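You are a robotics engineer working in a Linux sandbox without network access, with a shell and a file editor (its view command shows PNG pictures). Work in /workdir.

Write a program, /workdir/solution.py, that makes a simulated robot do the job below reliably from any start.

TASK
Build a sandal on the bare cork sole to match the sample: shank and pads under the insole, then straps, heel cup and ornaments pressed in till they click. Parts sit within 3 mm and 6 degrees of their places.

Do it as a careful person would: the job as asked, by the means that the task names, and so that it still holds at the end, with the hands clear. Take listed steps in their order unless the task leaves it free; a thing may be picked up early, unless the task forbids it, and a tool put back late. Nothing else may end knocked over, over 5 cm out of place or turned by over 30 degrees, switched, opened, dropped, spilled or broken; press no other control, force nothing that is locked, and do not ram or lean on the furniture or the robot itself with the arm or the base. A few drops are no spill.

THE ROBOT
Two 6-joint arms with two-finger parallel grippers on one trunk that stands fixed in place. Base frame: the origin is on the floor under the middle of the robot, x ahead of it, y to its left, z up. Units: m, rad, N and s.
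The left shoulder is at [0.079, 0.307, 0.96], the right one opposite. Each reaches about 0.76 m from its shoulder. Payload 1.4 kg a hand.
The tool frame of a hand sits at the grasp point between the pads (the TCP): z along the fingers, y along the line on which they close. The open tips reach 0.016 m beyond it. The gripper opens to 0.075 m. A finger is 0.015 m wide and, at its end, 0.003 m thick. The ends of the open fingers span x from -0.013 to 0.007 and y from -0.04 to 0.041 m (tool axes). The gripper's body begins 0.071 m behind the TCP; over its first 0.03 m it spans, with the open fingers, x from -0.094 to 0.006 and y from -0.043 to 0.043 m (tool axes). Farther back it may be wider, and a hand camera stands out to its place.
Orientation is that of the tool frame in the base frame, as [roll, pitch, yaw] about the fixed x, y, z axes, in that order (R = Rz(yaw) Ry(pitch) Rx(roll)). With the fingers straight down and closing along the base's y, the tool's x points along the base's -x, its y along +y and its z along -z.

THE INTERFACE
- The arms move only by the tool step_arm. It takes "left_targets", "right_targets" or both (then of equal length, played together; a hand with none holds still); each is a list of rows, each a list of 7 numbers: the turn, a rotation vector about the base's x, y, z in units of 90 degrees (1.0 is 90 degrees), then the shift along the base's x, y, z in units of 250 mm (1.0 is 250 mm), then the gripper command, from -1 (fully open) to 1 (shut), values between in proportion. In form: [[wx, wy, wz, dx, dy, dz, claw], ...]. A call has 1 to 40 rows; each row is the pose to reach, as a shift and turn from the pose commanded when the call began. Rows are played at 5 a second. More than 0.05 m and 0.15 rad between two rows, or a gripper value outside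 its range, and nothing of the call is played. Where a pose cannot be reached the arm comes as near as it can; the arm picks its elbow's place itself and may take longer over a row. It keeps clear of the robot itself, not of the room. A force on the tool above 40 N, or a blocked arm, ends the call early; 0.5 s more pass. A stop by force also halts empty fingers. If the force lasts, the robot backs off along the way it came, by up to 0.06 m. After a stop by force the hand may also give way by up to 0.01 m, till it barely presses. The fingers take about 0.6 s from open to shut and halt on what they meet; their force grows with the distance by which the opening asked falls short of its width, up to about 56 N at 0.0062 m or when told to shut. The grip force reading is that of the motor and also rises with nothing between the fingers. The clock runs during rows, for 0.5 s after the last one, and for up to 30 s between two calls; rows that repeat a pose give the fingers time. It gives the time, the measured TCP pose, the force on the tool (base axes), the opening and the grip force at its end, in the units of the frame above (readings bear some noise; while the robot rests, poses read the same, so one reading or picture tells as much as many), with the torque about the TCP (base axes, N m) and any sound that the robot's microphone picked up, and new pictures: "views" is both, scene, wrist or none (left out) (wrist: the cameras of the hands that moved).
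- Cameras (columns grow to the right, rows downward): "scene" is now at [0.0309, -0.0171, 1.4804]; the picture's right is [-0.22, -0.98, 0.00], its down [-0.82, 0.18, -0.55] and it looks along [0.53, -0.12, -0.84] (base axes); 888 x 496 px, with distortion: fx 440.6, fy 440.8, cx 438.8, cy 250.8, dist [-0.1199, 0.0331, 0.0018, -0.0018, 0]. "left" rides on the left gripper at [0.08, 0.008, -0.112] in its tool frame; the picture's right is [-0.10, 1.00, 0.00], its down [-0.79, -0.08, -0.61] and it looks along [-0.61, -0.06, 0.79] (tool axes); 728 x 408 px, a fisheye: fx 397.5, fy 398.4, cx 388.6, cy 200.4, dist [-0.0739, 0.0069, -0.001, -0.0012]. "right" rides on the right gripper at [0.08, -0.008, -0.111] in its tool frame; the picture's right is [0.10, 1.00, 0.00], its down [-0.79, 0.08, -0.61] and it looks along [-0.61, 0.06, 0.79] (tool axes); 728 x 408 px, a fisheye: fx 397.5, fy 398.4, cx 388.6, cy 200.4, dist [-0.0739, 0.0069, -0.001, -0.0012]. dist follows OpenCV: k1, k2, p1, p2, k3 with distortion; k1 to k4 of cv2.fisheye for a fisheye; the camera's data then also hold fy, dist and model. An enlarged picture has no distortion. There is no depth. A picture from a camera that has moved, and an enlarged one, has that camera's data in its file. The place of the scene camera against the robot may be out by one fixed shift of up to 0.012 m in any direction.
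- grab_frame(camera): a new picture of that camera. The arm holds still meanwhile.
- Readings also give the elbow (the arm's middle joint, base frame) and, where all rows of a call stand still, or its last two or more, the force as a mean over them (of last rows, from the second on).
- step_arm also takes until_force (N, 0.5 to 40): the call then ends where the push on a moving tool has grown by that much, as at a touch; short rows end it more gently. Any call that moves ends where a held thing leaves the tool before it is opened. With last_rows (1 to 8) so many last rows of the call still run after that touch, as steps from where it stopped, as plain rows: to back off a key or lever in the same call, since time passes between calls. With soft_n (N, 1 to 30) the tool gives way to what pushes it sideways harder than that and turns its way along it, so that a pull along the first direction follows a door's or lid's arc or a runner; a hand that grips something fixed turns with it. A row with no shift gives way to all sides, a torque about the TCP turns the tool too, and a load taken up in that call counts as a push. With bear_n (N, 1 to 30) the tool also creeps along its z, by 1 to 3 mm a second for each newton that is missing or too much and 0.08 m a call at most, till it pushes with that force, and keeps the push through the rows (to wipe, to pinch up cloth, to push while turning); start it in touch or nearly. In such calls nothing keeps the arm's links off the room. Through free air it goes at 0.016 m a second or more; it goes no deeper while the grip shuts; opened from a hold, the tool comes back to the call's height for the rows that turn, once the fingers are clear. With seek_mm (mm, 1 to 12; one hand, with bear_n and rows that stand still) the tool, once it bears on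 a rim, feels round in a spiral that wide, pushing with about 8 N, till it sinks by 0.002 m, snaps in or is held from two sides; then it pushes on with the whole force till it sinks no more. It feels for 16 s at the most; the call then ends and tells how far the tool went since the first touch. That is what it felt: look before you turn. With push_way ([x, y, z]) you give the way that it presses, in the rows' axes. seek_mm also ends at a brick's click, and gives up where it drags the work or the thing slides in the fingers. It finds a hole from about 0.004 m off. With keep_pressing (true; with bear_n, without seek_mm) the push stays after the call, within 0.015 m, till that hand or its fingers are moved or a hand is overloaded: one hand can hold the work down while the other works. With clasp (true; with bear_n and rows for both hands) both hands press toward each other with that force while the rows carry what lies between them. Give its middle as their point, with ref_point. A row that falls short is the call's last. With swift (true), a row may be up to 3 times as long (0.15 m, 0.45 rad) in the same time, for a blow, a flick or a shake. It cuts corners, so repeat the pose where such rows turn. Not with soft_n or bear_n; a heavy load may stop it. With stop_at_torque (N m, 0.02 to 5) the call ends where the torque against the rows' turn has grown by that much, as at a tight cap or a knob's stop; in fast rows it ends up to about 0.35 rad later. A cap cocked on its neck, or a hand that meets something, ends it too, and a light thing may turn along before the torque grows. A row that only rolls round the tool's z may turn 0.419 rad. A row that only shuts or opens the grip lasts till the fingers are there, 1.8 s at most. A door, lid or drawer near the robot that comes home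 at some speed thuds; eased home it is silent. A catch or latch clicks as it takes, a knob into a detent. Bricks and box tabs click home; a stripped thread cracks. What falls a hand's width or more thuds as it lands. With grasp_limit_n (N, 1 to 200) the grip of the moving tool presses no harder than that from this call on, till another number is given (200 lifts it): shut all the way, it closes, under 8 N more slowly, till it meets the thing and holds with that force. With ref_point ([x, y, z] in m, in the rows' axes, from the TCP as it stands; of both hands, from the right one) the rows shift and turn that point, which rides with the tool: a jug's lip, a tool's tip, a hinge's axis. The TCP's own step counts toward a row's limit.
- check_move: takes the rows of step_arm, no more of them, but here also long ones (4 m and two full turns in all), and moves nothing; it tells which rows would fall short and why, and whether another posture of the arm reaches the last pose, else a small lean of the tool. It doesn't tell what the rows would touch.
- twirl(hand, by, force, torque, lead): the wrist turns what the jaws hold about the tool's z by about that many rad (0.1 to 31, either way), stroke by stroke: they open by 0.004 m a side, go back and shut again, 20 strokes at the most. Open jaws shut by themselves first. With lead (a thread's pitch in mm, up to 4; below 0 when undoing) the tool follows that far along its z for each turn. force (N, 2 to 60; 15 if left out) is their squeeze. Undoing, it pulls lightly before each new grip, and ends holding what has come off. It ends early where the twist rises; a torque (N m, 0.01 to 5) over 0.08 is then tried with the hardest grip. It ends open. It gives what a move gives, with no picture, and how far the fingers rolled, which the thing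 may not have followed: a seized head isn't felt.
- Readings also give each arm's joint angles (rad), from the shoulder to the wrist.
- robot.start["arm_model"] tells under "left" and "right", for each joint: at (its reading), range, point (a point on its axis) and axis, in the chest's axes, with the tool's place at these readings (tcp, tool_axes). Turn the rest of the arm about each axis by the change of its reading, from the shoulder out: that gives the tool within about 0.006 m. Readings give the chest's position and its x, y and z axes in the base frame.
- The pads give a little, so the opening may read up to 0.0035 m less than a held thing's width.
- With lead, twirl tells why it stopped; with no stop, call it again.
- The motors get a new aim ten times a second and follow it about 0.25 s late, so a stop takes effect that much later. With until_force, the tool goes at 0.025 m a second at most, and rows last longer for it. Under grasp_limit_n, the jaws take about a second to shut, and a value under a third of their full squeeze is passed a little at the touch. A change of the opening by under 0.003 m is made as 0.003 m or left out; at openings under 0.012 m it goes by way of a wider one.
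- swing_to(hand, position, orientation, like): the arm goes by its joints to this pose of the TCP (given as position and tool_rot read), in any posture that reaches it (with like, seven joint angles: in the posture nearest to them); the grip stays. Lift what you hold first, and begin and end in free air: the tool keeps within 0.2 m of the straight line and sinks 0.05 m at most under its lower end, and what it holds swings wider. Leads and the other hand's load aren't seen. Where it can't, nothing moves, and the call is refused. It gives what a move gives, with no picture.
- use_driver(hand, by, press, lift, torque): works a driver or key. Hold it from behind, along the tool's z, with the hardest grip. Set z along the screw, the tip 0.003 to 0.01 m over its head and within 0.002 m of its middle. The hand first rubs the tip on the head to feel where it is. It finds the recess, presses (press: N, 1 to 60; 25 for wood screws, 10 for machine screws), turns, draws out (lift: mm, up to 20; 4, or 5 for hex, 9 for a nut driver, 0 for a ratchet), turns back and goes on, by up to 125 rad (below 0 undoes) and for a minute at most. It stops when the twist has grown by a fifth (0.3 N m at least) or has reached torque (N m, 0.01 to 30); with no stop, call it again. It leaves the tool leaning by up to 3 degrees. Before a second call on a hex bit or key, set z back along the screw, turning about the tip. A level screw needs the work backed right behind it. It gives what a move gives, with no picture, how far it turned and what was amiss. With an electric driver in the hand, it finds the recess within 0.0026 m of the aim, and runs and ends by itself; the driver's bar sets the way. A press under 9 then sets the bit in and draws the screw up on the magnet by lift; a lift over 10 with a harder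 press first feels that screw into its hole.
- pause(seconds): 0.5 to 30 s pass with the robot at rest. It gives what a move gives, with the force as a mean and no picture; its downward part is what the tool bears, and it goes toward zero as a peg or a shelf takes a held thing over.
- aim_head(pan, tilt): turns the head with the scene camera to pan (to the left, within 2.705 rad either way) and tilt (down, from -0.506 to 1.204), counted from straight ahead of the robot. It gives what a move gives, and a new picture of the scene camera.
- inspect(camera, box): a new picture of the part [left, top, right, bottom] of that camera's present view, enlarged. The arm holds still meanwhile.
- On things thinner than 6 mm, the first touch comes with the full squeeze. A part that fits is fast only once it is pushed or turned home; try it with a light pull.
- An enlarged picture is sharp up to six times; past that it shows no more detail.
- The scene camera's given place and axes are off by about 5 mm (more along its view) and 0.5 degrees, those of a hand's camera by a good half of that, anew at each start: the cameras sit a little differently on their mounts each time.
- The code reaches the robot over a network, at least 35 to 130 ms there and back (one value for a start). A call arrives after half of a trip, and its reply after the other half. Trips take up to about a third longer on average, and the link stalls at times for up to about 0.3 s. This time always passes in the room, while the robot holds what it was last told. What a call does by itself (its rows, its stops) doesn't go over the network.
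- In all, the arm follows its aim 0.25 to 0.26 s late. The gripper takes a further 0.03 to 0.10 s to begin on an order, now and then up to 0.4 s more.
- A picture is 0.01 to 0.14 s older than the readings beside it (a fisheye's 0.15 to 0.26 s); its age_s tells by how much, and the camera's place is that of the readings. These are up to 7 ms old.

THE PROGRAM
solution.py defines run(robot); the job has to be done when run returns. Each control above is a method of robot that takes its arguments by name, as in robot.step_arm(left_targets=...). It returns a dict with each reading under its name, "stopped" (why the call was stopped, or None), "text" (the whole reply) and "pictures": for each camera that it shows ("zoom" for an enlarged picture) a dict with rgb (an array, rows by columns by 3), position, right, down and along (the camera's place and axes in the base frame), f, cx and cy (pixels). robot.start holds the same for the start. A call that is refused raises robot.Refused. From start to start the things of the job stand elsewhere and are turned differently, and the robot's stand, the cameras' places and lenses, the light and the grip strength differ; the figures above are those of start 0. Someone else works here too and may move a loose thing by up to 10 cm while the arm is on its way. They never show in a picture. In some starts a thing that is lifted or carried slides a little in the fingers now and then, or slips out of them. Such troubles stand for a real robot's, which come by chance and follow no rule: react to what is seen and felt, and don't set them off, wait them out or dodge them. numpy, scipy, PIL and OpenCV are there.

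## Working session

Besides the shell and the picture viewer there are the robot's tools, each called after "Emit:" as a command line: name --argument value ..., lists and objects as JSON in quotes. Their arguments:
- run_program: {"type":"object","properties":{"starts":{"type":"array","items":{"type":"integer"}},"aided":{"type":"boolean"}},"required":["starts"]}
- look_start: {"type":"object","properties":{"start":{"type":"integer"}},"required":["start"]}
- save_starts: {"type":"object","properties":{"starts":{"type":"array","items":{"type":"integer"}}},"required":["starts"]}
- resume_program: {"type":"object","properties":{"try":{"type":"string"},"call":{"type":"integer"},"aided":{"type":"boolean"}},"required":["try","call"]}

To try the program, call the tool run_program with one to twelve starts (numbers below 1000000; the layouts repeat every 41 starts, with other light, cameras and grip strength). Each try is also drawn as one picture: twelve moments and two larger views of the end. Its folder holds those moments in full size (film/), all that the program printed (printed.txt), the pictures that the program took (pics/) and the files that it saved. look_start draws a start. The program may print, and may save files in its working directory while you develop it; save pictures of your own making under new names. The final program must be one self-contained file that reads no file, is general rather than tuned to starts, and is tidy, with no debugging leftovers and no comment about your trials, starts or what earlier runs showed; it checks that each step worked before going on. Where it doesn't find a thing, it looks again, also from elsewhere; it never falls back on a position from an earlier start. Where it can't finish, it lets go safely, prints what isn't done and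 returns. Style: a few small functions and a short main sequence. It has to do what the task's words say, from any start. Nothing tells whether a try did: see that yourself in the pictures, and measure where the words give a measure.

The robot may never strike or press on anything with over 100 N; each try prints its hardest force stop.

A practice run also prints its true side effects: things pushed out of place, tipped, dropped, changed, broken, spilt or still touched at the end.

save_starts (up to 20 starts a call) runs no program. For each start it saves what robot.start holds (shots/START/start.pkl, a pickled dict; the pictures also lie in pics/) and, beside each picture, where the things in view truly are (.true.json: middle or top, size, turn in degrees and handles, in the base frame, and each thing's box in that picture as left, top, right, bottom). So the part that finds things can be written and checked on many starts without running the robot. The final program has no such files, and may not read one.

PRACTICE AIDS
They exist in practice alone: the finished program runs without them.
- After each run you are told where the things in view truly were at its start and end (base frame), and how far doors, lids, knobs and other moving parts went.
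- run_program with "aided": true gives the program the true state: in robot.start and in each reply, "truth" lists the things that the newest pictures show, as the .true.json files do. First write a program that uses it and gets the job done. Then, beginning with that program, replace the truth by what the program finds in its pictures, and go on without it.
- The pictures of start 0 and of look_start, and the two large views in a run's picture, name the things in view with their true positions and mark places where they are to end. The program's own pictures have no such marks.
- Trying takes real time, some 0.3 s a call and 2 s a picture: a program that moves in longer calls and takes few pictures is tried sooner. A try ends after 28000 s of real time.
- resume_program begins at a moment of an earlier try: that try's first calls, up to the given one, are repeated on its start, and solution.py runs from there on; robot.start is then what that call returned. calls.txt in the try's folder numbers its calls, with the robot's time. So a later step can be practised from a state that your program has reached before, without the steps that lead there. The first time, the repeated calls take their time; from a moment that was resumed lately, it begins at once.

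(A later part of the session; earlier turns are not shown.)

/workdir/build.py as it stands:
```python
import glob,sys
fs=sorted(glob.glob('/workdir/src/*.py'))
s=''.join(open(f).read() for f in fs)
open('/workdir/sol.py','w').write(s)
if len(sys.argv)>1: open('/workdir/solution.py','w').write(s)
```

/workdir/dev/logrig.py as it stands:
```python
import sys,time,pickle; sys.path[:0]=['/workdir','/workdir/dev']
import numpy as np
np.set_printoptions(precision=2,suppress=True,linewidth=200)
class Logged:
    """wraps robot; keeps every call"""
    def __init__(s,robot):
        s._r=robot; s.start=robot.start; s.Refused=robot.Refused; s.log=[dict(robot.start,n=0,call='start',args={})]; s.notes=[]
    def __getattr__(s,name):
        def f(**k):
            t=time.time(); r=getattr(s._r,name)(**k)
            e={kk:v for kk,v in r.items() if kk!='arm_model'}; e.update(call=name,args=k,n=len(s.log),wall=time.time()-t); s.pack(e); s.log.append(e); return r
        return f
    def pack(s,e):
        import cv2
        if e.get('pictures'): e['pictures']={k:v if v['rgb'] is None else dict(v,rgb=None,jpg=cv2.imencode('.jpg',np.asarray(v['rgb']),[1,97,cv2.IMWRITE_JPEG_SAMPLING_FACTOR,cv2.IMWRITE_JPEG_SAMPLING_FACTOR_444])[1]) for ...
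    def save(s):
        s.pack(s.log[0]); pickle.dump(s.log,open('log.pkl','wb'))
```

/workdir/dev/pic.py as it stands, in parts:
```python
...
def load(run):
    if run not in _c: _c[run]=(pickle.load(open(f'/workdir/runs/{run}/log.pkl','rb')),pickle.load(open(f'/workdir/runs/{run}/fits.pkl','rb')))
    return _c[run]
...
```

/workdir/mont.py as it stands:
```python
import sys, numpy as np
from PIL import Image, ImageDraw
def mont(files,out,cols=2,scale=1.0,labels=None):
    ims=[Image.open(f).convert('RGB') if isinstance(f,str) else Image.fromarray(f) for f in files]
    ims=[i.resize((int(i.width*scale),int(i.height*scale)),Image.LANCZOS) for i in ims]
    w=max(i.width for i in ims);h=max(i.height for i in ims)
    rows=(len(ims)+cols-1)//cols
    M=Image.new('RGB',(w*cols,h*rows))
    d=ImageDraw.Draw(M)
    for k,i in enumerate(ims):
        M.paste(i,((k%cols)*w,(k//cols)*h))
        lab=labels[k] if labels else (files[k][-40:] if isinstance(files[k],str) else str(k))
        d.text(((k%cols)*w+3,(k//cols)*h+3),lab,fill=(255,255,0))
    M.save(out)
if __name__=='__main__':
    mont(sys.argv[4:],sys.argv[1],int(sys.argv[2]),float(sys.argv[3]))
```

View /workdir/runs/088_start40/film.png

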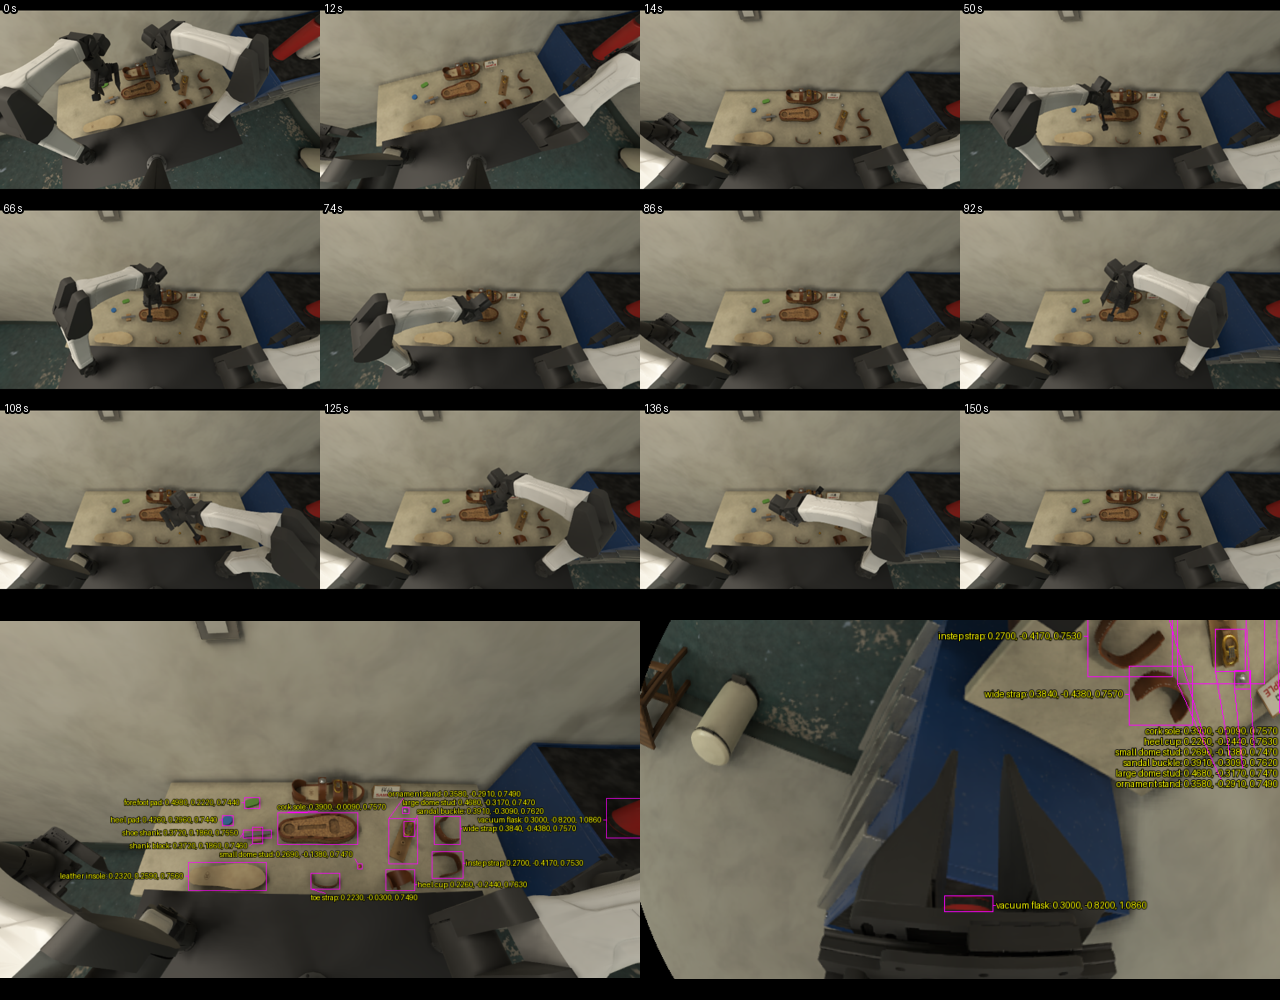

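View /workdir/runs/088_start38/film.png

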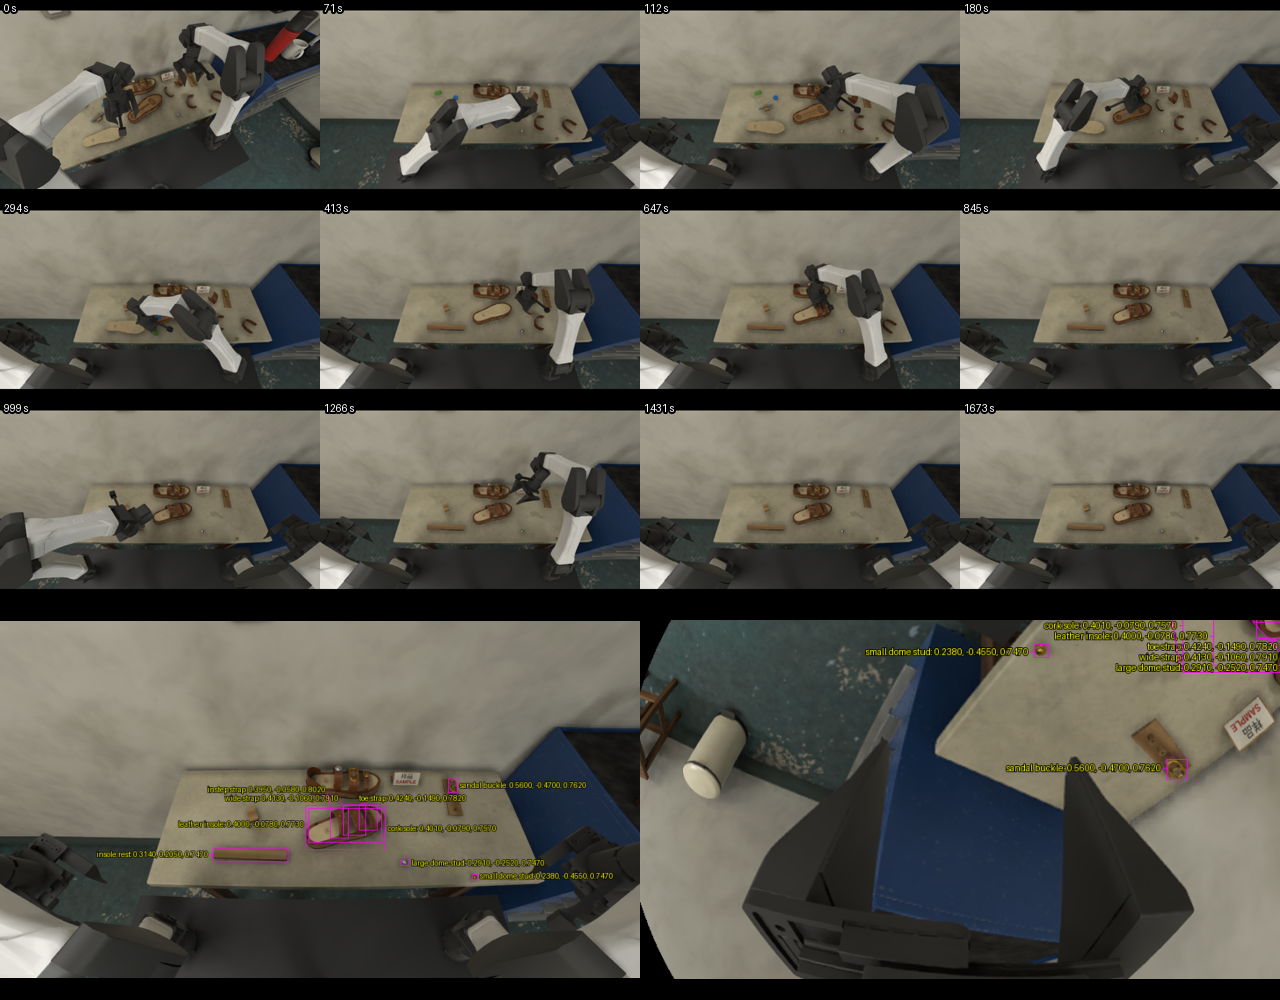

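```bash
cd /workdir; awk '{printf "%s:%s:%s ", $1,$2,substr($4,1,4)}' runs/088_start40/calls.txt; echo; cat src/50_arm* src/70_bench*
```

```text
1:0.8:swin 2:1.6:swin 3:6.2:step 4:7.4:step 5:12.0:step 6:13.0:step 7:14.2:aim_ 8:14.3:insp 9:14.4:insp 10:14.5:insp 11:14.7:insp 12:14.8:insp 13:14.8:insp 14:14.9:insp 15:15.0:insp 16:15.1:insp 17:42.3:step 18:44.7:step 19:44.8:insp 20:50.2:step 21:52.8:step 22:52.9:insp 23:58.3:step 24:60.9:step 25:61.0:insp 26:66.3:step 27:68.7:step 28:68.8:insp 29:74.3:step 30:75.0:step 31:75.2:insp 32:79.8:step 33:79.9:insp 34:86.5:step 35:87.2:step 36:92.1:step 37:93.3:step 38:93.4:insp 39:99.2:step 40:101.8:step 41:101.9:insp 42:107.7:step 43:111.5:step 44:111.5:insp 45:117.3:step 46:120.7:step 47:121.5:step 48:124.5:step 49:124.7:insp 50:130.3:step 51:130.4:insp 52:136.3:step 53:137.6:step 54:137.7:insp 55:143.6:step 56:146.2:step 57:147.0:step 58:148.9:step 59:149.7:step 


# ---------------------------------------------------------------- the arms

UPPER_ARM, FOREARM, FOREARM_BEND, WRIST = 0.264, np.hypot(0.245, 0.06), np.arctan2(0.06, 0.245), 0.074
WRIST_TO_TCP = np.array([0.044, 0, 0.1663])
JOINT_LIMITS = np.array([[-1.7, -1.536, 0.035, -1.536, -1.536, -2.059], [1.7, 2.059, 3.054, 1.536, 1.536, 2.059]])
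LAGS = np.outer([-1, 1], [5, 15, 10, 8, 8, 6]) * 1e-3
STIFFNESS = np.array([80, 80, 80, 10, 10, 10.0])
TUCKED = np.array([0, -0.55, 2.0, 1.45, 0, 0])
MIDWAY = np.array([0, 0.53, 1.55, 1.05, 0, 0])
OPEN = 75
CLICKS = {"snap": 1, "pop": -1}


class Trouble(Exception):
    """A step did not go as planned."""


class Missing(Trouble):
    """A thing was looked for everywhere in vain."""


MISHAPS = (Trouble, ValueError, IndexError, cv2.error)


class Arm:
    """Joints: base yaw, shoulder, elbow, wrist pitch, wrist yaw and roll."""

    def __init__(self, side):
        self.side, self.outward = side, 1 if side == "left" else -1
        self.base = np.array([0.06, 0.3 * self.outward, 0.96])

    def chain(self, joints):
        """The tool's pose, and a point on each joint's axis, and those axes."""
        yaw, shoulder, elbow, pitch, swing, roll = np.moveaxis(joints, -1, 0)
        heading, slope = turn(2, yaw), shoulder + elbow - np.pi / 2
        rises = np.stack([0 * yaw, np.pi / 2 - shoulder, FOREARM_BEND - slope, -slope - pitch], -1)[..., None]
        links = (np.cos(rises) * heading[..., None, :, 0] + np.sin(rises) * UP) * [[0.02], [UPPER_ARM], [FOREARM], [WRIST]]
        points = self.base + np.concatenate([0 * links[..., :1, :], links, 0 * links[..., :1, :]], -2).cumsum(-2)
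        pitched = heading @ turn(1, slope + pitch)
        R = pitched @ turn(2, swing) @ turn(0, roll) @ turn(1, np.pi / 2)
        axes = np.stack([heading[..., 2], *[heading[..., 1]] * 3, pitched[..., 2], R[..., 2]], -2)
        return pose(R, points[..., 5, :] + R @ WRIST_TO_TCP), points, axes

    def forward(self, joints):
        return self.chain(joints)[0]

    def jacobian(self, joints, point):
        _, points, axes = self.chain(joints)
        return np.c_[np.cross(axes, point - points), axes].T

    def inverse(self, T):
        """Joints for a pose of the tool, and by how much they keep from their limits and the elbow from being straight."""
        R = T[..., :3, :3]
        x, y, z = np.moveaxis(T[..., :3, 3] - R @ WRIST_TO_TCP - self.base, -1, 0)
        yaw = np.arctan2(y, x)
        M = turn(2, -yaw) @ R @ turn(1, -np.pi / 2)
        down = np.arctan2(-M[..., 2, 0], M[..., 0, 0])
        r, z = np.hypot(x, y) - 0.02 - WRIST * np.cos(down), z + WRIST * np.sin(down)
        d = np.hypot(r, z)
        cosine = (UPPER_ARM ** 2 + d ** 2 - FOREARM ** 2) / (2 * UPPER_ARM * d)
        shoulder = np.arctan2(r, z) - np.arccos(np.clip(cosine, -1, 1))
        slope = FOREARM_BEND - np.arctan2(z - UPPER_ARM * np.cos(shoulder), r - UPPER_ARM * np.sin(shoulder))
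        joints = np.stack([yaw, shoulder, slope - shoulder + np.pi / 2, down - slope,
                           np.arcsin(np.clip(M[..., 1, 0], -1, 1)), np.arctan2(-M[..., 1, 2], M[..., 1, 1])], -1)
        room = np.minimum(joints - JOINT_LIMITS[0], JOINT_LIMITS[1] - joints).min(-1)
        return joints, np.minimum(room, joints[..., 2] - FOREARM_BEND - 0.27)


class Rig:
    """The robot's controls. Keeps the latest readings, and the sounds of parts that snap in or pop out."""

    def __init__(self, robot):
        self.robot, self.readings, self.clicks = robot, dict(robot.start), []

    def __call__(self, control, **arguments):
        try:
            reply = getattr(self.robot, control)(**arguments)
        except self.robot.Refused as refusal:
            raise Trouble(f"the robot refused: {refusal}") from refusal
        self.readings.update(reply)
        self.clicks += [CLICKS[sound] for sound in reply.get("heard", "").split(", ") if sound in CLICKS]
        return reply

    def clicked(self, since):
        """Whether the last that was heard, after so many clicks, was a part snapping home."""
        return self.clicks[since:][-1:] == [1]


class Hand(Arm):
    """Moves one arm. Its joints truly stand at their readings plus offsets, which its camera finds."""

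    def __init__(self, rig, side):
        super().__init__(side)
        self.rig, self.nominal, self.offsets, self.opening = rig, Arm(side), np.zeros(6), OPEN
        self.aim, self.lags = self.joints, LAGS
        self.held = self.grasp = self.hold = self.origin = None
        self.tried, self.failed = [], []
        self.lens = rig.readings["pictures"][side]
        self.mount = inv(self.read_pose) @ Picture(self.lens).T

    def adjust(self, offsets):
        """Takes on these offsets; in a middling posture they turn the tool without shifting it."""
        self.offsets = offsets
        self.base = self.nominal.base + (self.nominal.forward(MIDWAY) - self.nominal.forward(MIDWAY + offsets))[:3, 3]

    def reading(self, name):
        return self.rig.readings[f"{self.side}_{name}"]

    @property
    def width(self):
        return self.reading("width") / MM

    @property
    def read_pose(self):
        return pose(Rotation.from_euler("xyz", self.reading("tool_rot")).as_matrix(), self.reading("position"))

    @property
    def joints(self):
        yaw, shoulder, _, elbow, pitch, swing, roll = self.reading("joint angles")
        yaw, swing, roll = self.outward * np.array([-yaw, swing - np.pi / 2, -roll])
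        rough = np.array([yaw, shoulder, elbow, pitch, swing, roll])
        T, weights = self.nominal.forward(rough), np.repeat([7, 0.7], 3)
        A = self.nominal.jacobian(rough, T[:3, 3]) * weights[:, None]
        return rough + self.offsets + np.linalg.solve(A.T @ A + np.eye(6), A.T @ (weights * gap(self.read_pose, T)))

    @property
    def tool(self):
        return self.forward(self.joints)

    def synchronise(self):
        """Makes the commanded pose a known one."""
        T = self.read_pose
        self.aim = self.nominal.inverse(T)[0]
        self.rig("swing_to", hand=self.side, position=T[:3, 3].tolist(), orientation=list(self.reading("tool_rot")))

    def rows_to(self, corners, pace):
        """Joint positions along straight lines from the present aim through these, at most pace metres apart."""
        path = [self.aim + self.offsets]
        for corner in corners:
            tools = self.forward(np.linspace(path[-1], corner, 11))
            steps = inv(tools[:-1]) @ tools[1:]
            size = np.linalg.norm(np.r_[steps[:, :3, 3], 0.32 * rotvec(steps)], axis=1).max()
            path += list(np.linspace(path[-1], corner, int(10 * size / pace) + 2)[1:])
        return path[1:]

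    def play(self, path, **options):
        """Commands these joint positions, in rows that are short enough; tells whether that went without a stop."""
        path = [np.clip(joints - self.offsets, *JOINT_LIMITS + [[0.01], [-0.01]]) + self.offsets for joints in path]
        while path := self.rows_to(path, 0.046):
            aims, path = np.array(path[:20]) - self.offsets, path[20:]
            start, claw = self.forward(self.aim), 1 - 2 * self.opening / OPEN
            steps = [gap(T, start) for T in self.forward(aims)]
            rows = [np.r_[d[3:] / (np.pi / 2), d[:3] / 0.25, claw].tolist() for d in steps]
            reply, self.aim = self.rig("step_arm", **{f"{self.side}_targets": rows}, **options), aims[-1]
            if reply["stopped"] or "out of reach" in reply["text"]:
                self.synchronise()
            if "left the tool" in reply["text"]:
                raise Trouble("it slipped out of the fingers")
            if reply["stopped"]:
                return False
        return True

    def go(self, *corners, pace=0.04, free=True):
        """Moves through these joint positions, aiming past the last for a moment by as much as the joints trail."""
        sense = np.clip((corners[-1] - (corners[-2] if len(corners) > 1 else self.joints)) / 0.001, -1, 1)
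        shares = (1 + np.outer([-1, 1], sense)) / 2
        path = self.rows_to([*corners[:-1], corners[-1] + (shares * self.lags).sum(0)], pace)
        if not self.play(path + path[-1:] * 2 + [corners[-1] + self.lags.mean(0)]):
            raise Trouble("the arm was stopped")
        short = (corners[-1] - self.joints) * np.abs(sense) * free
        if np.linalg.norm(self.jacobian(self.joints, self.tool[:3, 3]) @ short * np.repeat([1, 0.25], 3)) > 0.025:
            self.play(self.rows_to([self.joints - 0.3 * short], pace))
            raise Trouble("the arm is held up")
        learnt = (0.3 + 0.4 * shares) * np.clip(short, -0.012, 0.012) * (self.joints[2] > 0.7)
        self.lags = np.clip(self.lags + learnt, LAGS - 0.014, LAGS + 0.014)

    def reach(self, *tools, free=True):
        """Moves the tool through these poses nearby."""
        self.go(*self.inverse(np.array(tools))[0], pace=0.01 if free else 0.004, free=free)

    def grip(self, opening, **options):
        self.opening = opening
        return self.play([self.aim + self.offsets] * 2, **options)

    def push(self, tool, point, force, rows=2):
        """Aims so far past a pose of the tool that it bears with this force on a point."""
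        joints = self.inverse(tool)[0]
        aim = joints + self.lags.mean(0) + np.array(force) @ self.jacobian(joints, point)[:3] / STIFFNESS
        self.play(list(np.linspace(self.aim + self.offsets, aim, rows + 1)[1:]) + [aim] * 2)

    def look(self, points):
        """An enlarged picture that takes in these points, as far as they lie in the clear part of the view."""
        eye = self.tool @ self.mount
        pixels = np.clip(raw_pixels(self.lens, apply(inv(eye), points)), (120, 15), (660, 300))
        low, high = pixels.min(0) - 14, pixels.max(0) + 14
        side = np.clip((high - low).max(), 130, 400)
        corner = np.clip((low + high - side) / 2, 0, np.array(self.lens["rgb"].shape[1::-1]) - side)
        box = np.r_[corner, corner + side].astype(int).tolist()
        return Picture(self.rig("inspect", camera=self.side, box=box)["pictures"]["zoom"], eye)


# ---------------------------------------------------------------- the bench

class Bench:
    """The hands, and what is known of where things are."""

    def __init__(self, robot):
        self.rig = Rig(robot)
        self.hands = [Hand(self.rig, side) for side in ("left", "right")]
        self.table, self.poses, self.built, self.strayed = None, {}, (), set()
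        self.correction = np.eye(4)

    def solid(self, name):
        return sandal(self.built) if name == "sole" else SOLIDS[name]

    def things(self, *without):
        return [(self.solid(name), T) for name, T in self.poses.items() if name not in without]

    def room(self, *without):
        sunk = {name: shift(0, 0, -0.002 if name in ("block", "rest", "stand") else 0) @ T for name, T in self.poses.items()}
        return Room(self.table, [(self.solid(name), T) for name, T in sunk.items() if name not in without])

    def in_view(self, hand, *without, within=0.35):
        """What the hand's camera may see besides these things: the robot's front plate first, the fingers last."""
        near = [(solid, T) for solid, T in self.things(*without) if np.linalg.norm(T[:3, 3] - hand.tool[:3, 3]) < within]
        held = [(SOLIDS[hand.held], hand.tool @ hand.hold)] if hand.held and hand.held not in without else []
        return [(PLATE, np.eye(4)), *near, *held, (fingers(round(hand.width, 1)), hand.tool)]

    def park(self, hand):
        goal = TUCKED + [1.1 * hand.outward, 0, 0, 0, 0, 0]
        if np.abs(hand.joints - goal).max() > 0.1:
            hand.go(*(route(hand, goal, self.room()) if self.poses else [np.r_[hand.joints[0], goal[1:]], goal]))

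    def travel(self, hand, goal):
        """Takes a hand to these joint positions, with the other out of the way."""
        self.park(self.hands[hand is self.hands[0]])
        load = apply(hand.hold, few(SOLIDS[hand.held].skin[0])) if hand.held else None
        hand.go(*route(hand, goal, self.room(), load))


def overview(bench):
    """The table as seen from straight above, put together from enlarged pictures of the head's camera."""
    for hand in bench.hands:
        bench.park(hand)
    lens = bench.rig("aim_head", pan=0.0, tilt=1.0)["pictures"]["scene"]
    shots, rows, columns = [], ((0.12, 0.34), (0.33, 0.57), (0.56, 0.9)), ((-0.72, -0.23), (-0.24, 0.24), (0.23, 0.72))
    for xs, ys in itertools.product(rows, columns):
        corners = np.array(list(itertools.product(xs, ys, [TABLE_Z])))
        pixels = np.clip(raw_pixels(lens, apply(inv(Picture(lens).T), corners)), 0, lens["rgb"].shape[1::-1])
        box = np.r_[pixels.min(0), pixels.max(0)].astype(int).tolist()
        shots.append(bench.rig("inspect", camera="scene", box=box)["pictures"]["zoom"])
    return top_view(shots)


def loose(bench):
    return [name for name in SEATS if name not in bench.built]


def note(bench, found):
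    """Takes down the poses of things that were found, and of the supports that some of them lie on."""
    for name, T in found.items():
        if perched(name, T):
            bench.poses[name] = T
            continue
        bench.poses[name] = T = settled(name, T)
        if name in SUPPORTS and T[2, 3] > TABLE_Z + 0.006 and name != "buckle":
            bench.poses.setdefault(SUPPORTS[name][0], raised(T, -SUPPORTS[name][1]))


def wanted(bench):
    """The solids of all things that should be on the table."""
    held = [hand.held for hand in bench.hands]
    return {name: bench.solid(name) for name in ("sole", "sample", "stand", "sign", *loose(bench)) if name not in held}


def survey(bench, least=0.015):
    """Finds what the head's camera shows; what has not moved by so much keeps the place that is known for it."""
    view = overview(bench)
    if bench.table is None:
        bench.table = find_table(view)
    back = inv(bench.correction)
    last = {name: back @ T for name, T in bench.poses.items()}
    for name, T in Finder(view, bench.table + back[:2, 3]).search(wanted(bench), last).items():
        T = settled(name, bench.correction @ T)
        if name in SUPPORTS and name not in bench.strayed:
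            T = raised(T, SUPPORTS[name][1] - lowest(name, T))
        if name not in bench.poses or unseated(name, T, bench.poses[name]) > least:
            note(bench, {name: T})


def scan(bench, spot, slant):
    """Looks at a spot with a hand's camera for missing things, also on top of others; most steeply if the slant is 0."""
    room = bench.room()
    ways = [(unit(spot - (hand.forward(joints) @ hand.mount)[:3, 3])[2], hand, joints)
            for hand in bench.hands for joints in viewpoints(hand, room, spot, 0.25, 0.33, 0.12)]
    if ways:
        _, hand, joints = sorted(ways, key=lambda way: way[0])[int(slant * len(ways))]
        hand.opening = OPEN
        bench.travel(hand, joints)
        picture = hand.look(spot + level(oblong(0.3, 0.3), 0))
        review(bench, hand, picture, list(bench.poses), 0.025)
        missing = {name: solid for name, solid in wanted(bench).items() if name not in bench.poses}
        seats = {name: bench.poses["sole"] @ SEATS[name] for name in bench.strayed & set(UPPERS)}
        found = Finder(picture, bench.table, bench.in_view(hand, within=0.8)).search(missing, seats)
        trace("scan", spot * 100, {n: (middle_of(n, T) * 1e3).round() for n, T in found.items()})
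        note(bench, found)


def fit_mount(hand, views):
    """Corrects the place of the hand's camera by where it shows the fingers: views are pictures with their openings."""
    T, info = np.eye(4), belief(np.eye(4), hand.mount, [0.002] * 3 + [0.005] * 3)
    for reach in (30, 20, 12, 8, 5, 3, 3):
        H, g = info.copy(), info @ gap(np.eye(4), T)
        for picture, width in views:
            picture = picture.placed(hand.mount)
            outline = Outline(picture, fingers(round(width, 1)), T)
            J, (offset, power) = slopes(picture, outline, T), outline.measure(picture, reach)
            telling = ~outline.plain & (outline.points[:, 2] > -0.025)
            w = np.clip(power / 0.6, 0, 1) ** 2 * telling * min(1, outline.spacing / 12)
            w /= ((1 + (offset / (0.5 * reach)) ** 2) * 0.25 * reach) ** 2
            H, g = H + J.T @ (w[:, None] * J), g + J.T @ (w * offset)
        T = nudged(T, np.linalg.solve(H, g))
    hand.mount = inv(T) @ hand.mount


def fit_offsets(bench, sightings, guess):
    """Joint offsets and the sole's pose that agree with all sightings: hand, joint readings, sole in the camera's frame."""
    def adopt(x):
        for hand, offsets in zip(bench.hands, x[:12].reshape(2, 6)):
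            hand.adjust(offsets.copy())
        bench.poses["sole"] = shift(*x[12:14], 0) @ guess @ pose(turn(2, x[14]))

    def errors(x):
        adopt(x)
        gaps = [gap(hand.forward(joints + hand.offsets) @ hand.mount @ seen, bench.poses["sole"])
                for hand, joints, seen in sightings]
        spreads = np.repeat([0.0015, 0.005] * len(gaps) + [0.01, 0.04] * 2 + [0.012], 3)
        return np.r_[np.ravel(gaps), x] / spreads

    adopt(least_squares(errors, np.zeros(15), loss="soft_l1", f_scale=2).x)


def sight_sole(bench, hand):
    """Fits the sole, whose place is only roughly known, to a picture that shows the fingers too."""
    T, solid, own = bench.poses["sole"], bench.solid("sole"), bench.in_view(hand)[-1:]
    picture = hand.look(np.r_[apply(T, solid.points), apply(hand.tool, fingers(hand.opening).points)])
    fit = Fit([(picture, own)], solid, T, belief(T, picture.T, [0.02] * 3 + [0.06] * 3), (30, 24, 16, 12, 8, 5, 3, 3),
              swung(picture, solid, T, 0.05, own), 900)
    trace("calibration", hand, picture, solid, fit, T, own)
    return picture, fit


def study(bench, hand, guess, sightings):
    """A hand looks at the sole and its own fingers from several sides. Gives the pictures with their openings."""
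    fit_offsets(bench, sightings, guess)
    for far, aside in ((0.34, 0.12), (0.38, 0.2), (0.5, 0.25)):
        spots = viewpoints(hand, bench.room(), guess[:3, 3] + TOP * MM * UP, 0.2, far, 0.09, aside)
        if len(spots) > 20:
            break
    apart, views = 10 + hand.forward(spots)[:, 2, 3], []
    for opening in (75, 20, 60, 35, 50, 75, 20, 60, 35):
        hand.opening, goal = opening, spots[apart.argmax()]
        apart = np.minimum(apart, np.linalg.norm((spots - goal) * [1.5, 1, 1, 1, 1, 0.5], axis=1))
        with contextlib.suppress(Trouble):
            bench.travel(hand, goal)
            picture, fit = sight_sole(bench, hand)
            if fit.quality > 0.5:
                views.append((picture.placed(hand.mount), hand.width))
                sightings.append((hand, hand.joints - hand.offsets, inv(picture.T) @ fit.T))
                fit_offsets(bench, sightings, guess)
        if len(views) == 6:
            break
    return views


def calibrate(bench):
    """Learns where the hands truly are, and does so afresh if the sole was moved meanwhile."""
    for _ in range(3):
        guess, sightings = bench.poses["sole"], []
        views = {hand: study(bench, hand, guess, sightings) for hand in bench.hands}
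        bench.poses["sole"] = guess
        survey(bench, 0.005)
        if bench.poses["sole"] is guess:
            break
    for hand in bench.hands:
        if len(views[hand]) < 3:
            raise Trouble("a hand's camera does not make out the sole")
        fit_mount(hand, views[hand])
    fit_offsets(bench, sightings, guess)
    moved_by = shift(bench.poses["sole"][:3, 3] - guess[:3, 3])
    bench.poses.update({name: moved_by @ T for name, T in bench.poses.items() if name != "sole"})
    bench.table, bench.correction = bench.table + moved_by[:2, 3], moved_by @ bench.correction


def trace(*what):
    pass


def reaches(picture, T, first, least=3):
    """Ever shorter distances (pixels) over which to look for edges near a pose, from so many millimetres down."""
    return np.maximum(np.geomspace(first, 0.5, 5) * MM * picture.scale(T[:3, 3]), least)


def doubtful(hand, name, fit, least):
    """Whether a fit is too poor to trust. Silver and the buckle's back are mirrors, and may show hardly any edges."""
    mirror = name == "large stud" or name == "buckle" and fit.T[2, 2] < 0.3
    return fit.quality < least * (max(0.7 - 0.15 * len(hand.failed), 0.35) if mirror else 1)


def best_fit(fits, enough=0.85):
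    """The first of these fits that is good enough, or else the best; a later one has to be clearly better."""
    best = None
    for fit in fits:
        best = fit if best is None or fit.quality > best.quality + 0.05 else best
        if best.quality > enough:
            break
    return best


def unevenness(picture, name, T, others):
    """How far the brightness strays from an even slope where the flat underside of a stud would show."""
    radius, view = SOLIDS[name].high[0] / MM, inv(picture.T)
    face = np.concatenate([level(circle(share * radius, n=40), STUD_PIN) for share in np.linspace(0.4, 0.88, 6)]) * MM
    local = apply(view @ T, face)
    depths = [solid.hit(view @ place, local[:, :2] / local[:, 2:])[0] for solid, place in [(SOLIDS[name], T), *others]]
    face = face[np.min(depths, 0) > local[:, 2] - 0.3 * MM]
    if len(face) < 20:
        return np.inf
    seen = picture.read(picture.pixels(apply(T, face))[None], 0.3 + 0.25 * MM * picture.scale(T[:3, 3]))[0, :, 0]
    strays = least_squares(lambda slope: 100 * face @ slope - seen, np.zeros(3), loss="soft_l1", f_scale=0.003).fun
    return np.percentile(np.abs(strays), 70)


def refit(bench, hand, picture, name, reach, doubt=0.0):
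    """Fits a thing that lies within reach (metres) of its known place to a hand's picture.
    Where the fit is worse than doubt, the thing may have come to lean on another or fallen over."""
    solid, known, others = bench.solid(name), bench.poses[name], bench.in_view(hand, name)
    middle, eye = middle_of(name, known), picture.T[:3, 3]

    def fitted(T, far=1.0, aloft=False):
        rocks = name == "heel cup" or T[2, 2] < (-0.5 if name in ARCHES else 0.95)
        height, roll = (0.005, 0.15) if aloft else (0.002, 0.1 if rocks else 0.012)
        weights, own = np.array([reach, reach, 2 * height]) ** -2, middle_of(name, T)
        ray = middle_of(name, swung(picture, solid, T, reach, others[-1:])) - eye
        start = shift(eye + far * ray * ((weights * ray) @ (own - eye)) / ((weights * ray) @ ray) - own) @ T
        prior = belief(T, shift(own), [0.01, 0.01, height, roll, roll, 0.1])
        return Fit([(picture, others)], solid, T, prior, reaches(picture, T, 3.5, 5 if name in STUDS else 3), start)

    fit = best_fit(fitted(known, far, perched(name, known)) for far in (1, 0.96, 1.04, 0.92, 1.08))
    if fit.quality < doubt:
        floors = {0.0, round(max(0, lowest(name, known)), 2)}
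        tilted = [fitted(turned(name, known, prop), far, True) for prop in PROPS for far in (1, 1.05)]
        fallen = [fitted(lying(name, tilt, *middle[:2], yaw, floor), 1, floor > 0) for floor in floors if name in CARRIERS
                  for tilt in TILTS[name] for yaw in yaws_of(name, tilt, 30)]
        rivals = [rival for rival in tilted + fallen if rival.quality > 0.35]
        fit = max([fit, *rivals], key=lambda f: f.quality + 0.08 * (f is fit) - 0.04 * (f in tilted))
    if doubt and name in STUDS and fit.quality > 0.4:
        ways = [fit, fitted(fit.T @ pose(turn(0, np.pi), [0, 0, 16.2 * MM]), 1, perched(name, fit.T))]
        dome, pin = sorted(ways, key=lambda f: f.T[:3, 2] @ (middle - eye))
        trace("evenness", dome.quality, pin.quality, unevenness(picture, name, pin.T, others[-1:]) * 100)
        even = unevenness(picture, name, pin.T, others[-1:]) < 0.027
        fit = pin if pin.quality - dome.quality > (-0.27 if even else 0.15) else dome
    trace(name, hand, picture, solid, fit, known, others)
    return fit


def review(bench, hand, picture, names, reach):
    """Corrects the places of those of these things that a hand's picture shows."""
    for name in names:
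        middle = middle_of(name, bench.poses[name])
        if name not in ("block", "rest") and picture.shows(middle) and np.linalg.norm(middle - picture.T[:3, 3]) < 0.38:
            fit = refit(bench, hand, picture, name, reach)
            if fit.quality > 0.65 and fit.seen > 100:
                note(bench, {name: fit.T})


def watch(bench, hand, name, reach, wide=False):
    """Looks at a loose part and notes where it is; a wide look notes its neighbours too."""
    points = apply(bench.poses[name], SOLIDS[name].points)
    margin = (0.09 if wide else reach) * np.array([[1, 0, 0], [-1, 0, 0], [0, 1, 0], [0, -1, 0]])
    picture = hand.look((few(points)[:, None] + margin).reshape(-1, 3))
    fit = refit(bench, hand, picture, name, reach, 0.88 if name in bench.strayed else 0.65)
    if doubtful(hand, name, fit, 0.45 if name in bench.strayed else 0.55):
        raise Trouble(f"the {name} is not where it was")
    bench.poses[name] = fit.T
    if wide:
        review(bench, hand, picture, [other for other in bench.poses if other != name], reach)
```

```bash
cd /workdir; cat full.sh t.sh; awk '$2>=640 && $2<=870 {printf "%s:%s:%s ", $1,$2,substr($4,1,4)}' runs/088_start38/calls.txt; echo; python3 - <<'E'
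import json,glob
for f in sorted(glob.glob('/workdir/runs/088_start38/pics/*.json'))[200:203]:
    print(f, json.load(open(f)))
E
./full.sh
```

```text
cd /workdir; python3 build.py; cat > solution.py <<'F'
import sys; sys.path[:0]=['/workdir','/workdir/dev']
from harness import full
def run(robot): full(robot)
F
#!/bin/bash
# t.sh RUNDIR a b [exclude-regex]: trace lines of calls a..b
sed -E 's/ +/ /g; s/\[ /[/g; s/\. / /g; s/\.\]/]/g; s/-0 /0 /g' /workdir/runs/$1/trace.txt | awk -F'[][]' -v a=$2 -v b=$3 '$2>=a && $2<=b' | grep -v -E "^\[[0-9]+\] (${4:-ZZZ})" | cut -c1-135
316:640.2:step 317:640.3:insp 318:642.5:step 319:644.1:step 320:645.7:step 321:647.3:step 322:648.8:step 323:650.0:step 324:651.0:step 325:652.9:step 326:663.5:step 327:665.5:step 328:665.5:insp 329:669.0:step 330:669.1:insp 331:672.2:step 332:673.8:step 333:675.1:step 334:677.0:step 335:679.0:step 336:679.1:insp 337:684.4:step 338:685.1:step 339:685.2:insp 340:687.9:step 341:689.1:step 342:690.2:step 343:692.2:step 344:697.8:step 345:698.6:step 346:698.7:insp 347:701.8:step 348:701.8:insp 349:704.7:step 350:706.2:step 351:708.2:step 352:708.3:insp 353:712.8:step 354:712.8:insp 355:716.3:step 356:716.4:insp 357:719.4:step 358:719.5:insp 359:722.6:step 360:722.7:insp 361:725.6:step 362:725.7:insp 363:730.0:step 364:731.4:step 365:731.5:insp 366:734.3:step 367:736.0:step 368:736.1:insp 369:739.2:step 370:739.3:insp 371:743.6:step 372:745.0:step 373:745.0:insp 374:747.4:step 375:749.0:step 376:750.5:step 377:752.1:step 378:753.6:step 379:755.2:step 380:756.8:step 381:758.0:step 382:759.1:step 383:761.1:step 384:769.9:step 385:770.0:insp 386:772.5:step 387:772.6:insp 388:775.3:step 389:776.7:step 390:778.1:step 391:780.0:step 392:780.1:insp 393:785.2:step 394:786.3:step 395:786.4:insp 396:789.1:step 397:790.3:step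 398:791.5:step 399:793.4:step 400:799.0:step 401:801.8:step 402:801.9:insp 403:804.6:step 404:804.6:insp 405:807.5:step 406:809.0:step 407:811.1:step 408:811.2:insp 409:816.6:step 410:818.9:step 411:819.7:swin 412:820.6:step 413:821.8:step 414:823.2:step 415:825.2:step 416:830.5:step 417:831.9:step 418:832.0:insp 419:845.4:step 420:846.5:aim_ 421:846.5:insp 422:846.6:insp 423:846.7:insp 424:846.8:insp 425:846.9:insp 426:846.9:insp 427:847.0:insp 428:847.1:insp 429:847.1:insp 430:856.9:step 431:859.1:step 432:859.1:insp 433:869.1:step 
/workdir/runs/088_start38/pics/639_zoom.json {'position': [0.3232, -0.174, 1.0723], 'right': [-0.9274, -0.3616, -0.096], 'down': [-0.3739, 0.9052, 0.202], 'along': [0.0138, 0.2232, -0.9747], 'f': 537.8, 'cx': 296.7, 'cy': 364.9, 'age_s': 0.211}
/workdir/runs/088_start38/pics/641_zoom.json {'position': [0.475, -0.2406, 1.0697], 'right': [-0.882, -0.4469, -0.1493], 'down': [-0.471, 0.8435, 0.2582], 'along': [0.0106, 0.2981, -0.9545], 'f': 554.0, 'cx': 393.3, 'cy': 364.7, 'age_s': 0.184}
/workdir/runs/088_start38/pics/643_zoom.json {'position': [0.3539, -0.3775, 1.0335], 'right': [-0.8103, 0.5681, 0.1437], 'down': [0.5854, 0.7731, 0.2443], 'along': [0.0278, 0.2821, -0.959], 'f': 534.2, 'cx': 438.0, 'cy': 364.9, 'age_s': 0.209}
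```

Emit:
run_program --starts '[40]' --aided true

```text
start 40: the program ran to its end; ended at 149 s after 59 calls; force stops 0; side effects: none; picture: runs/089_start40/film.png
truly, at the start (base frame, m): cork sole middle [0.39, -0.009, 0.757], turned -176.0 degrees; shoe shank middle [0.372, 0.186, 0.755], turned -172.0 degrees; heel pad middle [0.426, 0.296, 0.744], turned 53.0 degrees; forefoot pad middle [0.498, 0.222, 0.744], turned -69.0 degrees; leather insole middle [0.232, 0.259, 0.756], turned -178.0 degrees; heel cup middle [0.226, -0.244, 0.763], turned 104.0 degrees; toe strap middle [0.223, -0.03, 0.749], turned -99.0 degrees; wide strap middle [0.384, -0.438, 0.757], turned -169.0 degrees; instep strap middle [0.27, -0.417, 0.753], turned 5.0 degrees; small dome stud middle [0.269, -0.138, 0.747], turned -57.0 degrees; sandal buckle middle [0.391, -0.309, 0.762], turned 151.0 degrees; large dome stud middle [0.468, -0.317, 0.747], turned 26.0 degrees; shank block middle [0.372, 0.186, 0.746], turned -82.0 degrees; insole rest middle [0.233, 0.26, 0.747], turned -88.0 degrees; ornament stand middle [0.358, -0.291, 0.749], turned -119.0 degrees; finished sandal middle [0.522, -0.047, 0.795], turned -179.0 degrees
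truly, at the end (base frame, m): cork sole middle [0.39, -0.009, 0.757], turned -176.0 degrees; shoe shank middle [0.372, 0.186, 0.755], turned -172.0 degrees; heel pad middle [0.426, 0.296, 0.744], turned 53.0 degrees; forefoot pad middle [0.498, 0.222, 0.744], turned -69.0 degrees; leather insole middle [0.232, 0.259, 0.756], turned -178.0 degrees; heel cup middle [0.226, -0.244, 0.763], turned 104.0 degrees; toe strap middle [0.223, -0.03, 0.749], turned -99.0 degrees; wide strap middle [0.384, -0.438, 0.757], turned -169.0 degrees; instep strap middle [0.27, -0.417, 0.753], turned 5.0 degrees; small dome stud middle [0.269, -0.138, 0.747], turned -57.0 degrees; sandal buckle middle [0.391, -0.309, 0.762], turned 151.0 degrees; large dome stud middle [0.468, -0.317, 0.747], turned 26.0 degrees; ornament stand middle [0.358, -0.291, 0.749], turned -119.0 degrees; vacuum flask middle [0.3, -0.82, 1.086], turned 0.0 degrees; shank block middle [0.372, 0.186, 0.746], turned -82.0 degrees
Stopped: the arm is held up. Not fitted: shank, heel pad, forefoot pad, insole, toe strap, wide strap, instep strap, heel cup, small stud, buckle, large stud.
```

```bash
cd /workdir; ls runs/089_start40; ./t.sh 089_start40 0 60 | head -70; sed -n 1,200p dev/harness.py | head -120
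```

```text
calls.txt
f0019_calibration.jpg
f0022_calibration.jpg
f0025_calibration.jpg
f0028_calibration.jpg
f0031_calibration.jpg
f0033_calibration.jpg
f0038_calibration.jpg
f0041_calibration.jpg
f0044_calibration.jpg
f0049_calibration.jpg
f0051_calibration.jpg
f0054_calibration.jpg
film
film.png
fits.pkl
log.pkl
pics
printed.txt
solution.py
trace.txt
[19] calibration l q 0.91 n 721 [8.3 -2.2 3.9 1.4 -2.6 1.4]
[22] calibration l q 0.96 n 564 [2.1 -3.2 2.8 -0.8 0.5 -0.1]
[25] calibration l q 0.93 n 675 [-1.6 0.2 -1.3 0.3 0.3 0.2]
[28] calibration l q 0.96 n 682 [1.8 -2.6 2.5 -0.3 -0.2 -0.2]
[31] calibration l q 0.96 n 581 [-1.7 -1.2 0.8 0.2 -0.2 0 ]
[33] calibration l q 0.96 n 705 [-2.4 -0.7 2.1 0 0.6 0 ]
[38] calibration r q 0.96 n 651 [-17.9 -41.3 -13.8 -5.2 7.3 0.7]
[41] calibration r q 0.95 n 685 [1.5 9.1 -3.2 0.8 -0.2 0.5]
[44] calibration r q 0.91 n 634 [-2.3 1.8 -5.2 -0.5 0.5 0.4]
[49] calibration r q 0.88 n 656 [2.7 4.8 -2.2 0.4 -0.1 -0.4]
[51] calibration r q 0.95 n 667 [2.9 0.4 -4.1 -0.2 -0.3 -0.4]
[54] calibration r q 0.87 n 637 [0.4 3.8 -3.6 0.2 0 0.2]
[59] END shank TRUE [-18.4 177.8 -13.1] yaw 4.0 tilt 0
[59] END heel pad TRUE [41.7 214.7 -22.6] yaw 49.0 tilt 0
[59] END forefoot pad TRUE [104.6 285 -22.6] yaw -73.0 tilt 0
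[59] END insole TRUE [-158 268 -17.1] yaw -2.0 tilt 0
[59] END toe strap TRUE [-169.8 53.2 -33.2] yaw 77.0 tilt 90
[59] END wide strap TRUE [-9.7 -399.1 -34.1] yaw 7.0 tilt 90
[59] END instep strap TRUE [-120.5 -430.2 -49.2] yaw 1.0 tilt 90
[59] END heel cup TRUE [-157.9 -334.1 -30.1] yaw -80.0 tilt 90
[59] END small stud TRUE [-123.8 -54.8 -54.6] yaw -61.0 tilt 0
[59] END buckle TRUE [-2.7 -270.1 -54.9] yaw -33.0 tilt 0
[59] END large stud TRUE [77.5 -330.2 -94.6] yaw 22.0 tilt 0
[59] WALL 86 MB 398
import sys,time,pickle,os; sys.path[:0]=['/workdir','/workdir/dev']
import sol
from sol import *
from logrig import Logged
np.set_printoptions(precision=1,suppress=True,linewidth=200)
U=np.array([1e3]*3+[57.3]*3)
class H:
    def __init__(s,robot):
        s.R=Logged(robot); s.out=open('trace.txt','w'); s.fits=[]; s.t0=time.time(); sol.trace=s.trace; s.bench=None; s.current=None
    def say(s,*a):
        with np.printoptions(precision=1,suppress=True): print(f'[{len(s.R.log)-1}]',*a,flush=True,file=s.out)
    def trace(s,what,*a):
        if a and isinstance(a[0],Hand) and len(a)>3 and isinstance(a[3],Fit):
            hand,p,solid,fit,T=a[:5]; others=a[5] if len(a)>5 else ()
            o=Outline(p,solid,fit.T,others,700); im=(255*(p.rgb/255.)**.7).astype(np.uint8)
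            if len(o.points):
                off,pw=o.measure(p,3)
                for x,u,b in zip(o.pixels,off,pw): cv2.circle(im,tuple((x*16).astype(int)),16,(0,255,0) if abs(u)<1.5 and b>.3 else (255,0,255),-1,cv2.LINE_AA,4)
            n=len(s.R.log)-1; cv2.imwrite(f'f{n:04d}_{what.replace(" ","_")}.jpg',im[...,::-1])
            s.fits.append((n,what,{k:v for k,v in p.__dict__.items() if k not in('rgb','blurs')},fit.T,T,hand.tool,hand.width)); pickle.dump(s.fits,open('fits.pkl','wb'))
            s.say(what,hand.side[0],f'q {fit.quality:.2f} n {fit.seen}',gap(fit.T,T)*U)
        elif what=='built': s.say('BUILT',*a,s.true_seat(a[0])); s.check(a[0])
        elif what in("touch","down","aim","pressed","unseated"): s.say(what,*a,s.true_seat(s.current,what not in ("pressed","unseated")))
        elif what=='gripped': s.current=a[0]; s.say(what,*a)
        else: s.say(what,*a)
    def true_seat(s,name,mouth=False):
        from tf import TRUE
        tr=s.truth()
        if 'cork sole' not in tr: return ''
        k=[x for kk,x in tr.items() if kk.startswith(TRUE.get(name,name))]
        if not k: return ''
        S=lying('sole',0,*tr['cork sole']['centre'][:2],np.radians(tr['cork sole']['yaw']))
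        return f"TRUE {((np.array(k[0]['centre'])-middle_of(name,S@SEATS[name]))*1e3-UP*DEPTHS[name]*mouth).round(1)} yaw {(k[0]['yaw']-tr['cork sole']['yaw']+90)%180-90} tilt {k[0]['tilt']}"
    def check(s,tag=''):
        b=s.bench; st=dict(table=b.table,poses=b.poses,built=b.built,correction=b.correction,strayed=b.strayed,hands=[{k:v for k,v in h.__dict__.items() if k!='rig'} for h in b.hands])
        n=len(s.R.log)-1; pickle.dump(st,open(f'state{n}.pkl','wb')); s.say('CHECKPOINT',tag,'t',b.rig.readings['time_s'],'wall',round(time.time()-s.t0))
    def restore(s,path):
        st=pickle.load(open(path,'rb')); b=s.bench=Bench.__new__(Bench); b.rig=Rig(s.R); b.hands=[]
        for d in st.pop('hands'):
            h=Hand.__new__(Hand); h.__dict__.update(dict(tried=[],failed=[],hold=None),**d); h.rig=b.rig; h.nominal=Arm(h.side); b.hands.append(h)
        b.strayed=set(); b.__dict__.update(st); return b
    def truth(s):
        d={}
        for e in s.R.log:
            for t in e.get('truth') or []: d[t['name']]=t
        return d
    def compare(s):
        from tf import TRUE
        np.set_printoptions(precision=1)
        tr=s.truth(); out=[]
        for n,T in s.bench.poses.items():
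            k=[x for kk,x in tr.items() if kk.startswith(TRUE.get(n,n))]
            if k: out.append(f"{n[:6]} {(middle_of(n,T)-k[0]['centre'])*1e3}")
        s.say(' '.join(out))

def full(robot):
    h=H(robot); B=sol.Bench
    def bench(r): h.bench=B(r); return h.bench
    sol.Bench=bench; cal=sol.calibrate
    def calibrate(b): cal(b); h.compare(); h.check('calibrated')
    sol.calibrate=calibrate
    try: sol.run(h.R)
    finally:
        for n in SEATS: h.say('END',n,h.true_seat(n))
        h.say('WALL',round(time.time()-h.t0),'MB',__import__('resource').getrusage(0).ru_maxrss//1024); h.R.save()
```

```bash
cd /workdir; p=runs/088_start38/pics; ls $p | grep png | awk '{n=substr($1,1,3)+0; if (n>=325 && n<=450) printf "%s ", $1}'; python3 mont.py /tmp/m.png 6 0.28 $(ls $p/*_zoom.png | awk -F/ '{n=substr($NF,1,3)+0; if (n>=325 && n<=425) print}' | head -36)
```

```text
326_zoom.png 328_zoom.png 332_zoom.png 335_zoom.png 343_zoom.png 345_zoom.png 349_zoom.png 351_zoom.png 353_zoom.png 355_zoom.png 358_zoom.png 370_zoom.png 372_zoom.png 378_zoom.png 382_zoom.png 389_zoom.png 391_zoom.png 395_zoom.png 397_zoom.png 399_zoom.png 401_zoom.png 404_zoom.png 406_zoom.png 409_zoom.png 412_zoom.png 414_zoom.png 417_zoom.png 430_zoom.png 432_zoom.png 437_zoom.png 440_zoom.png 448_zoom.png 450_zoom.png 
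```

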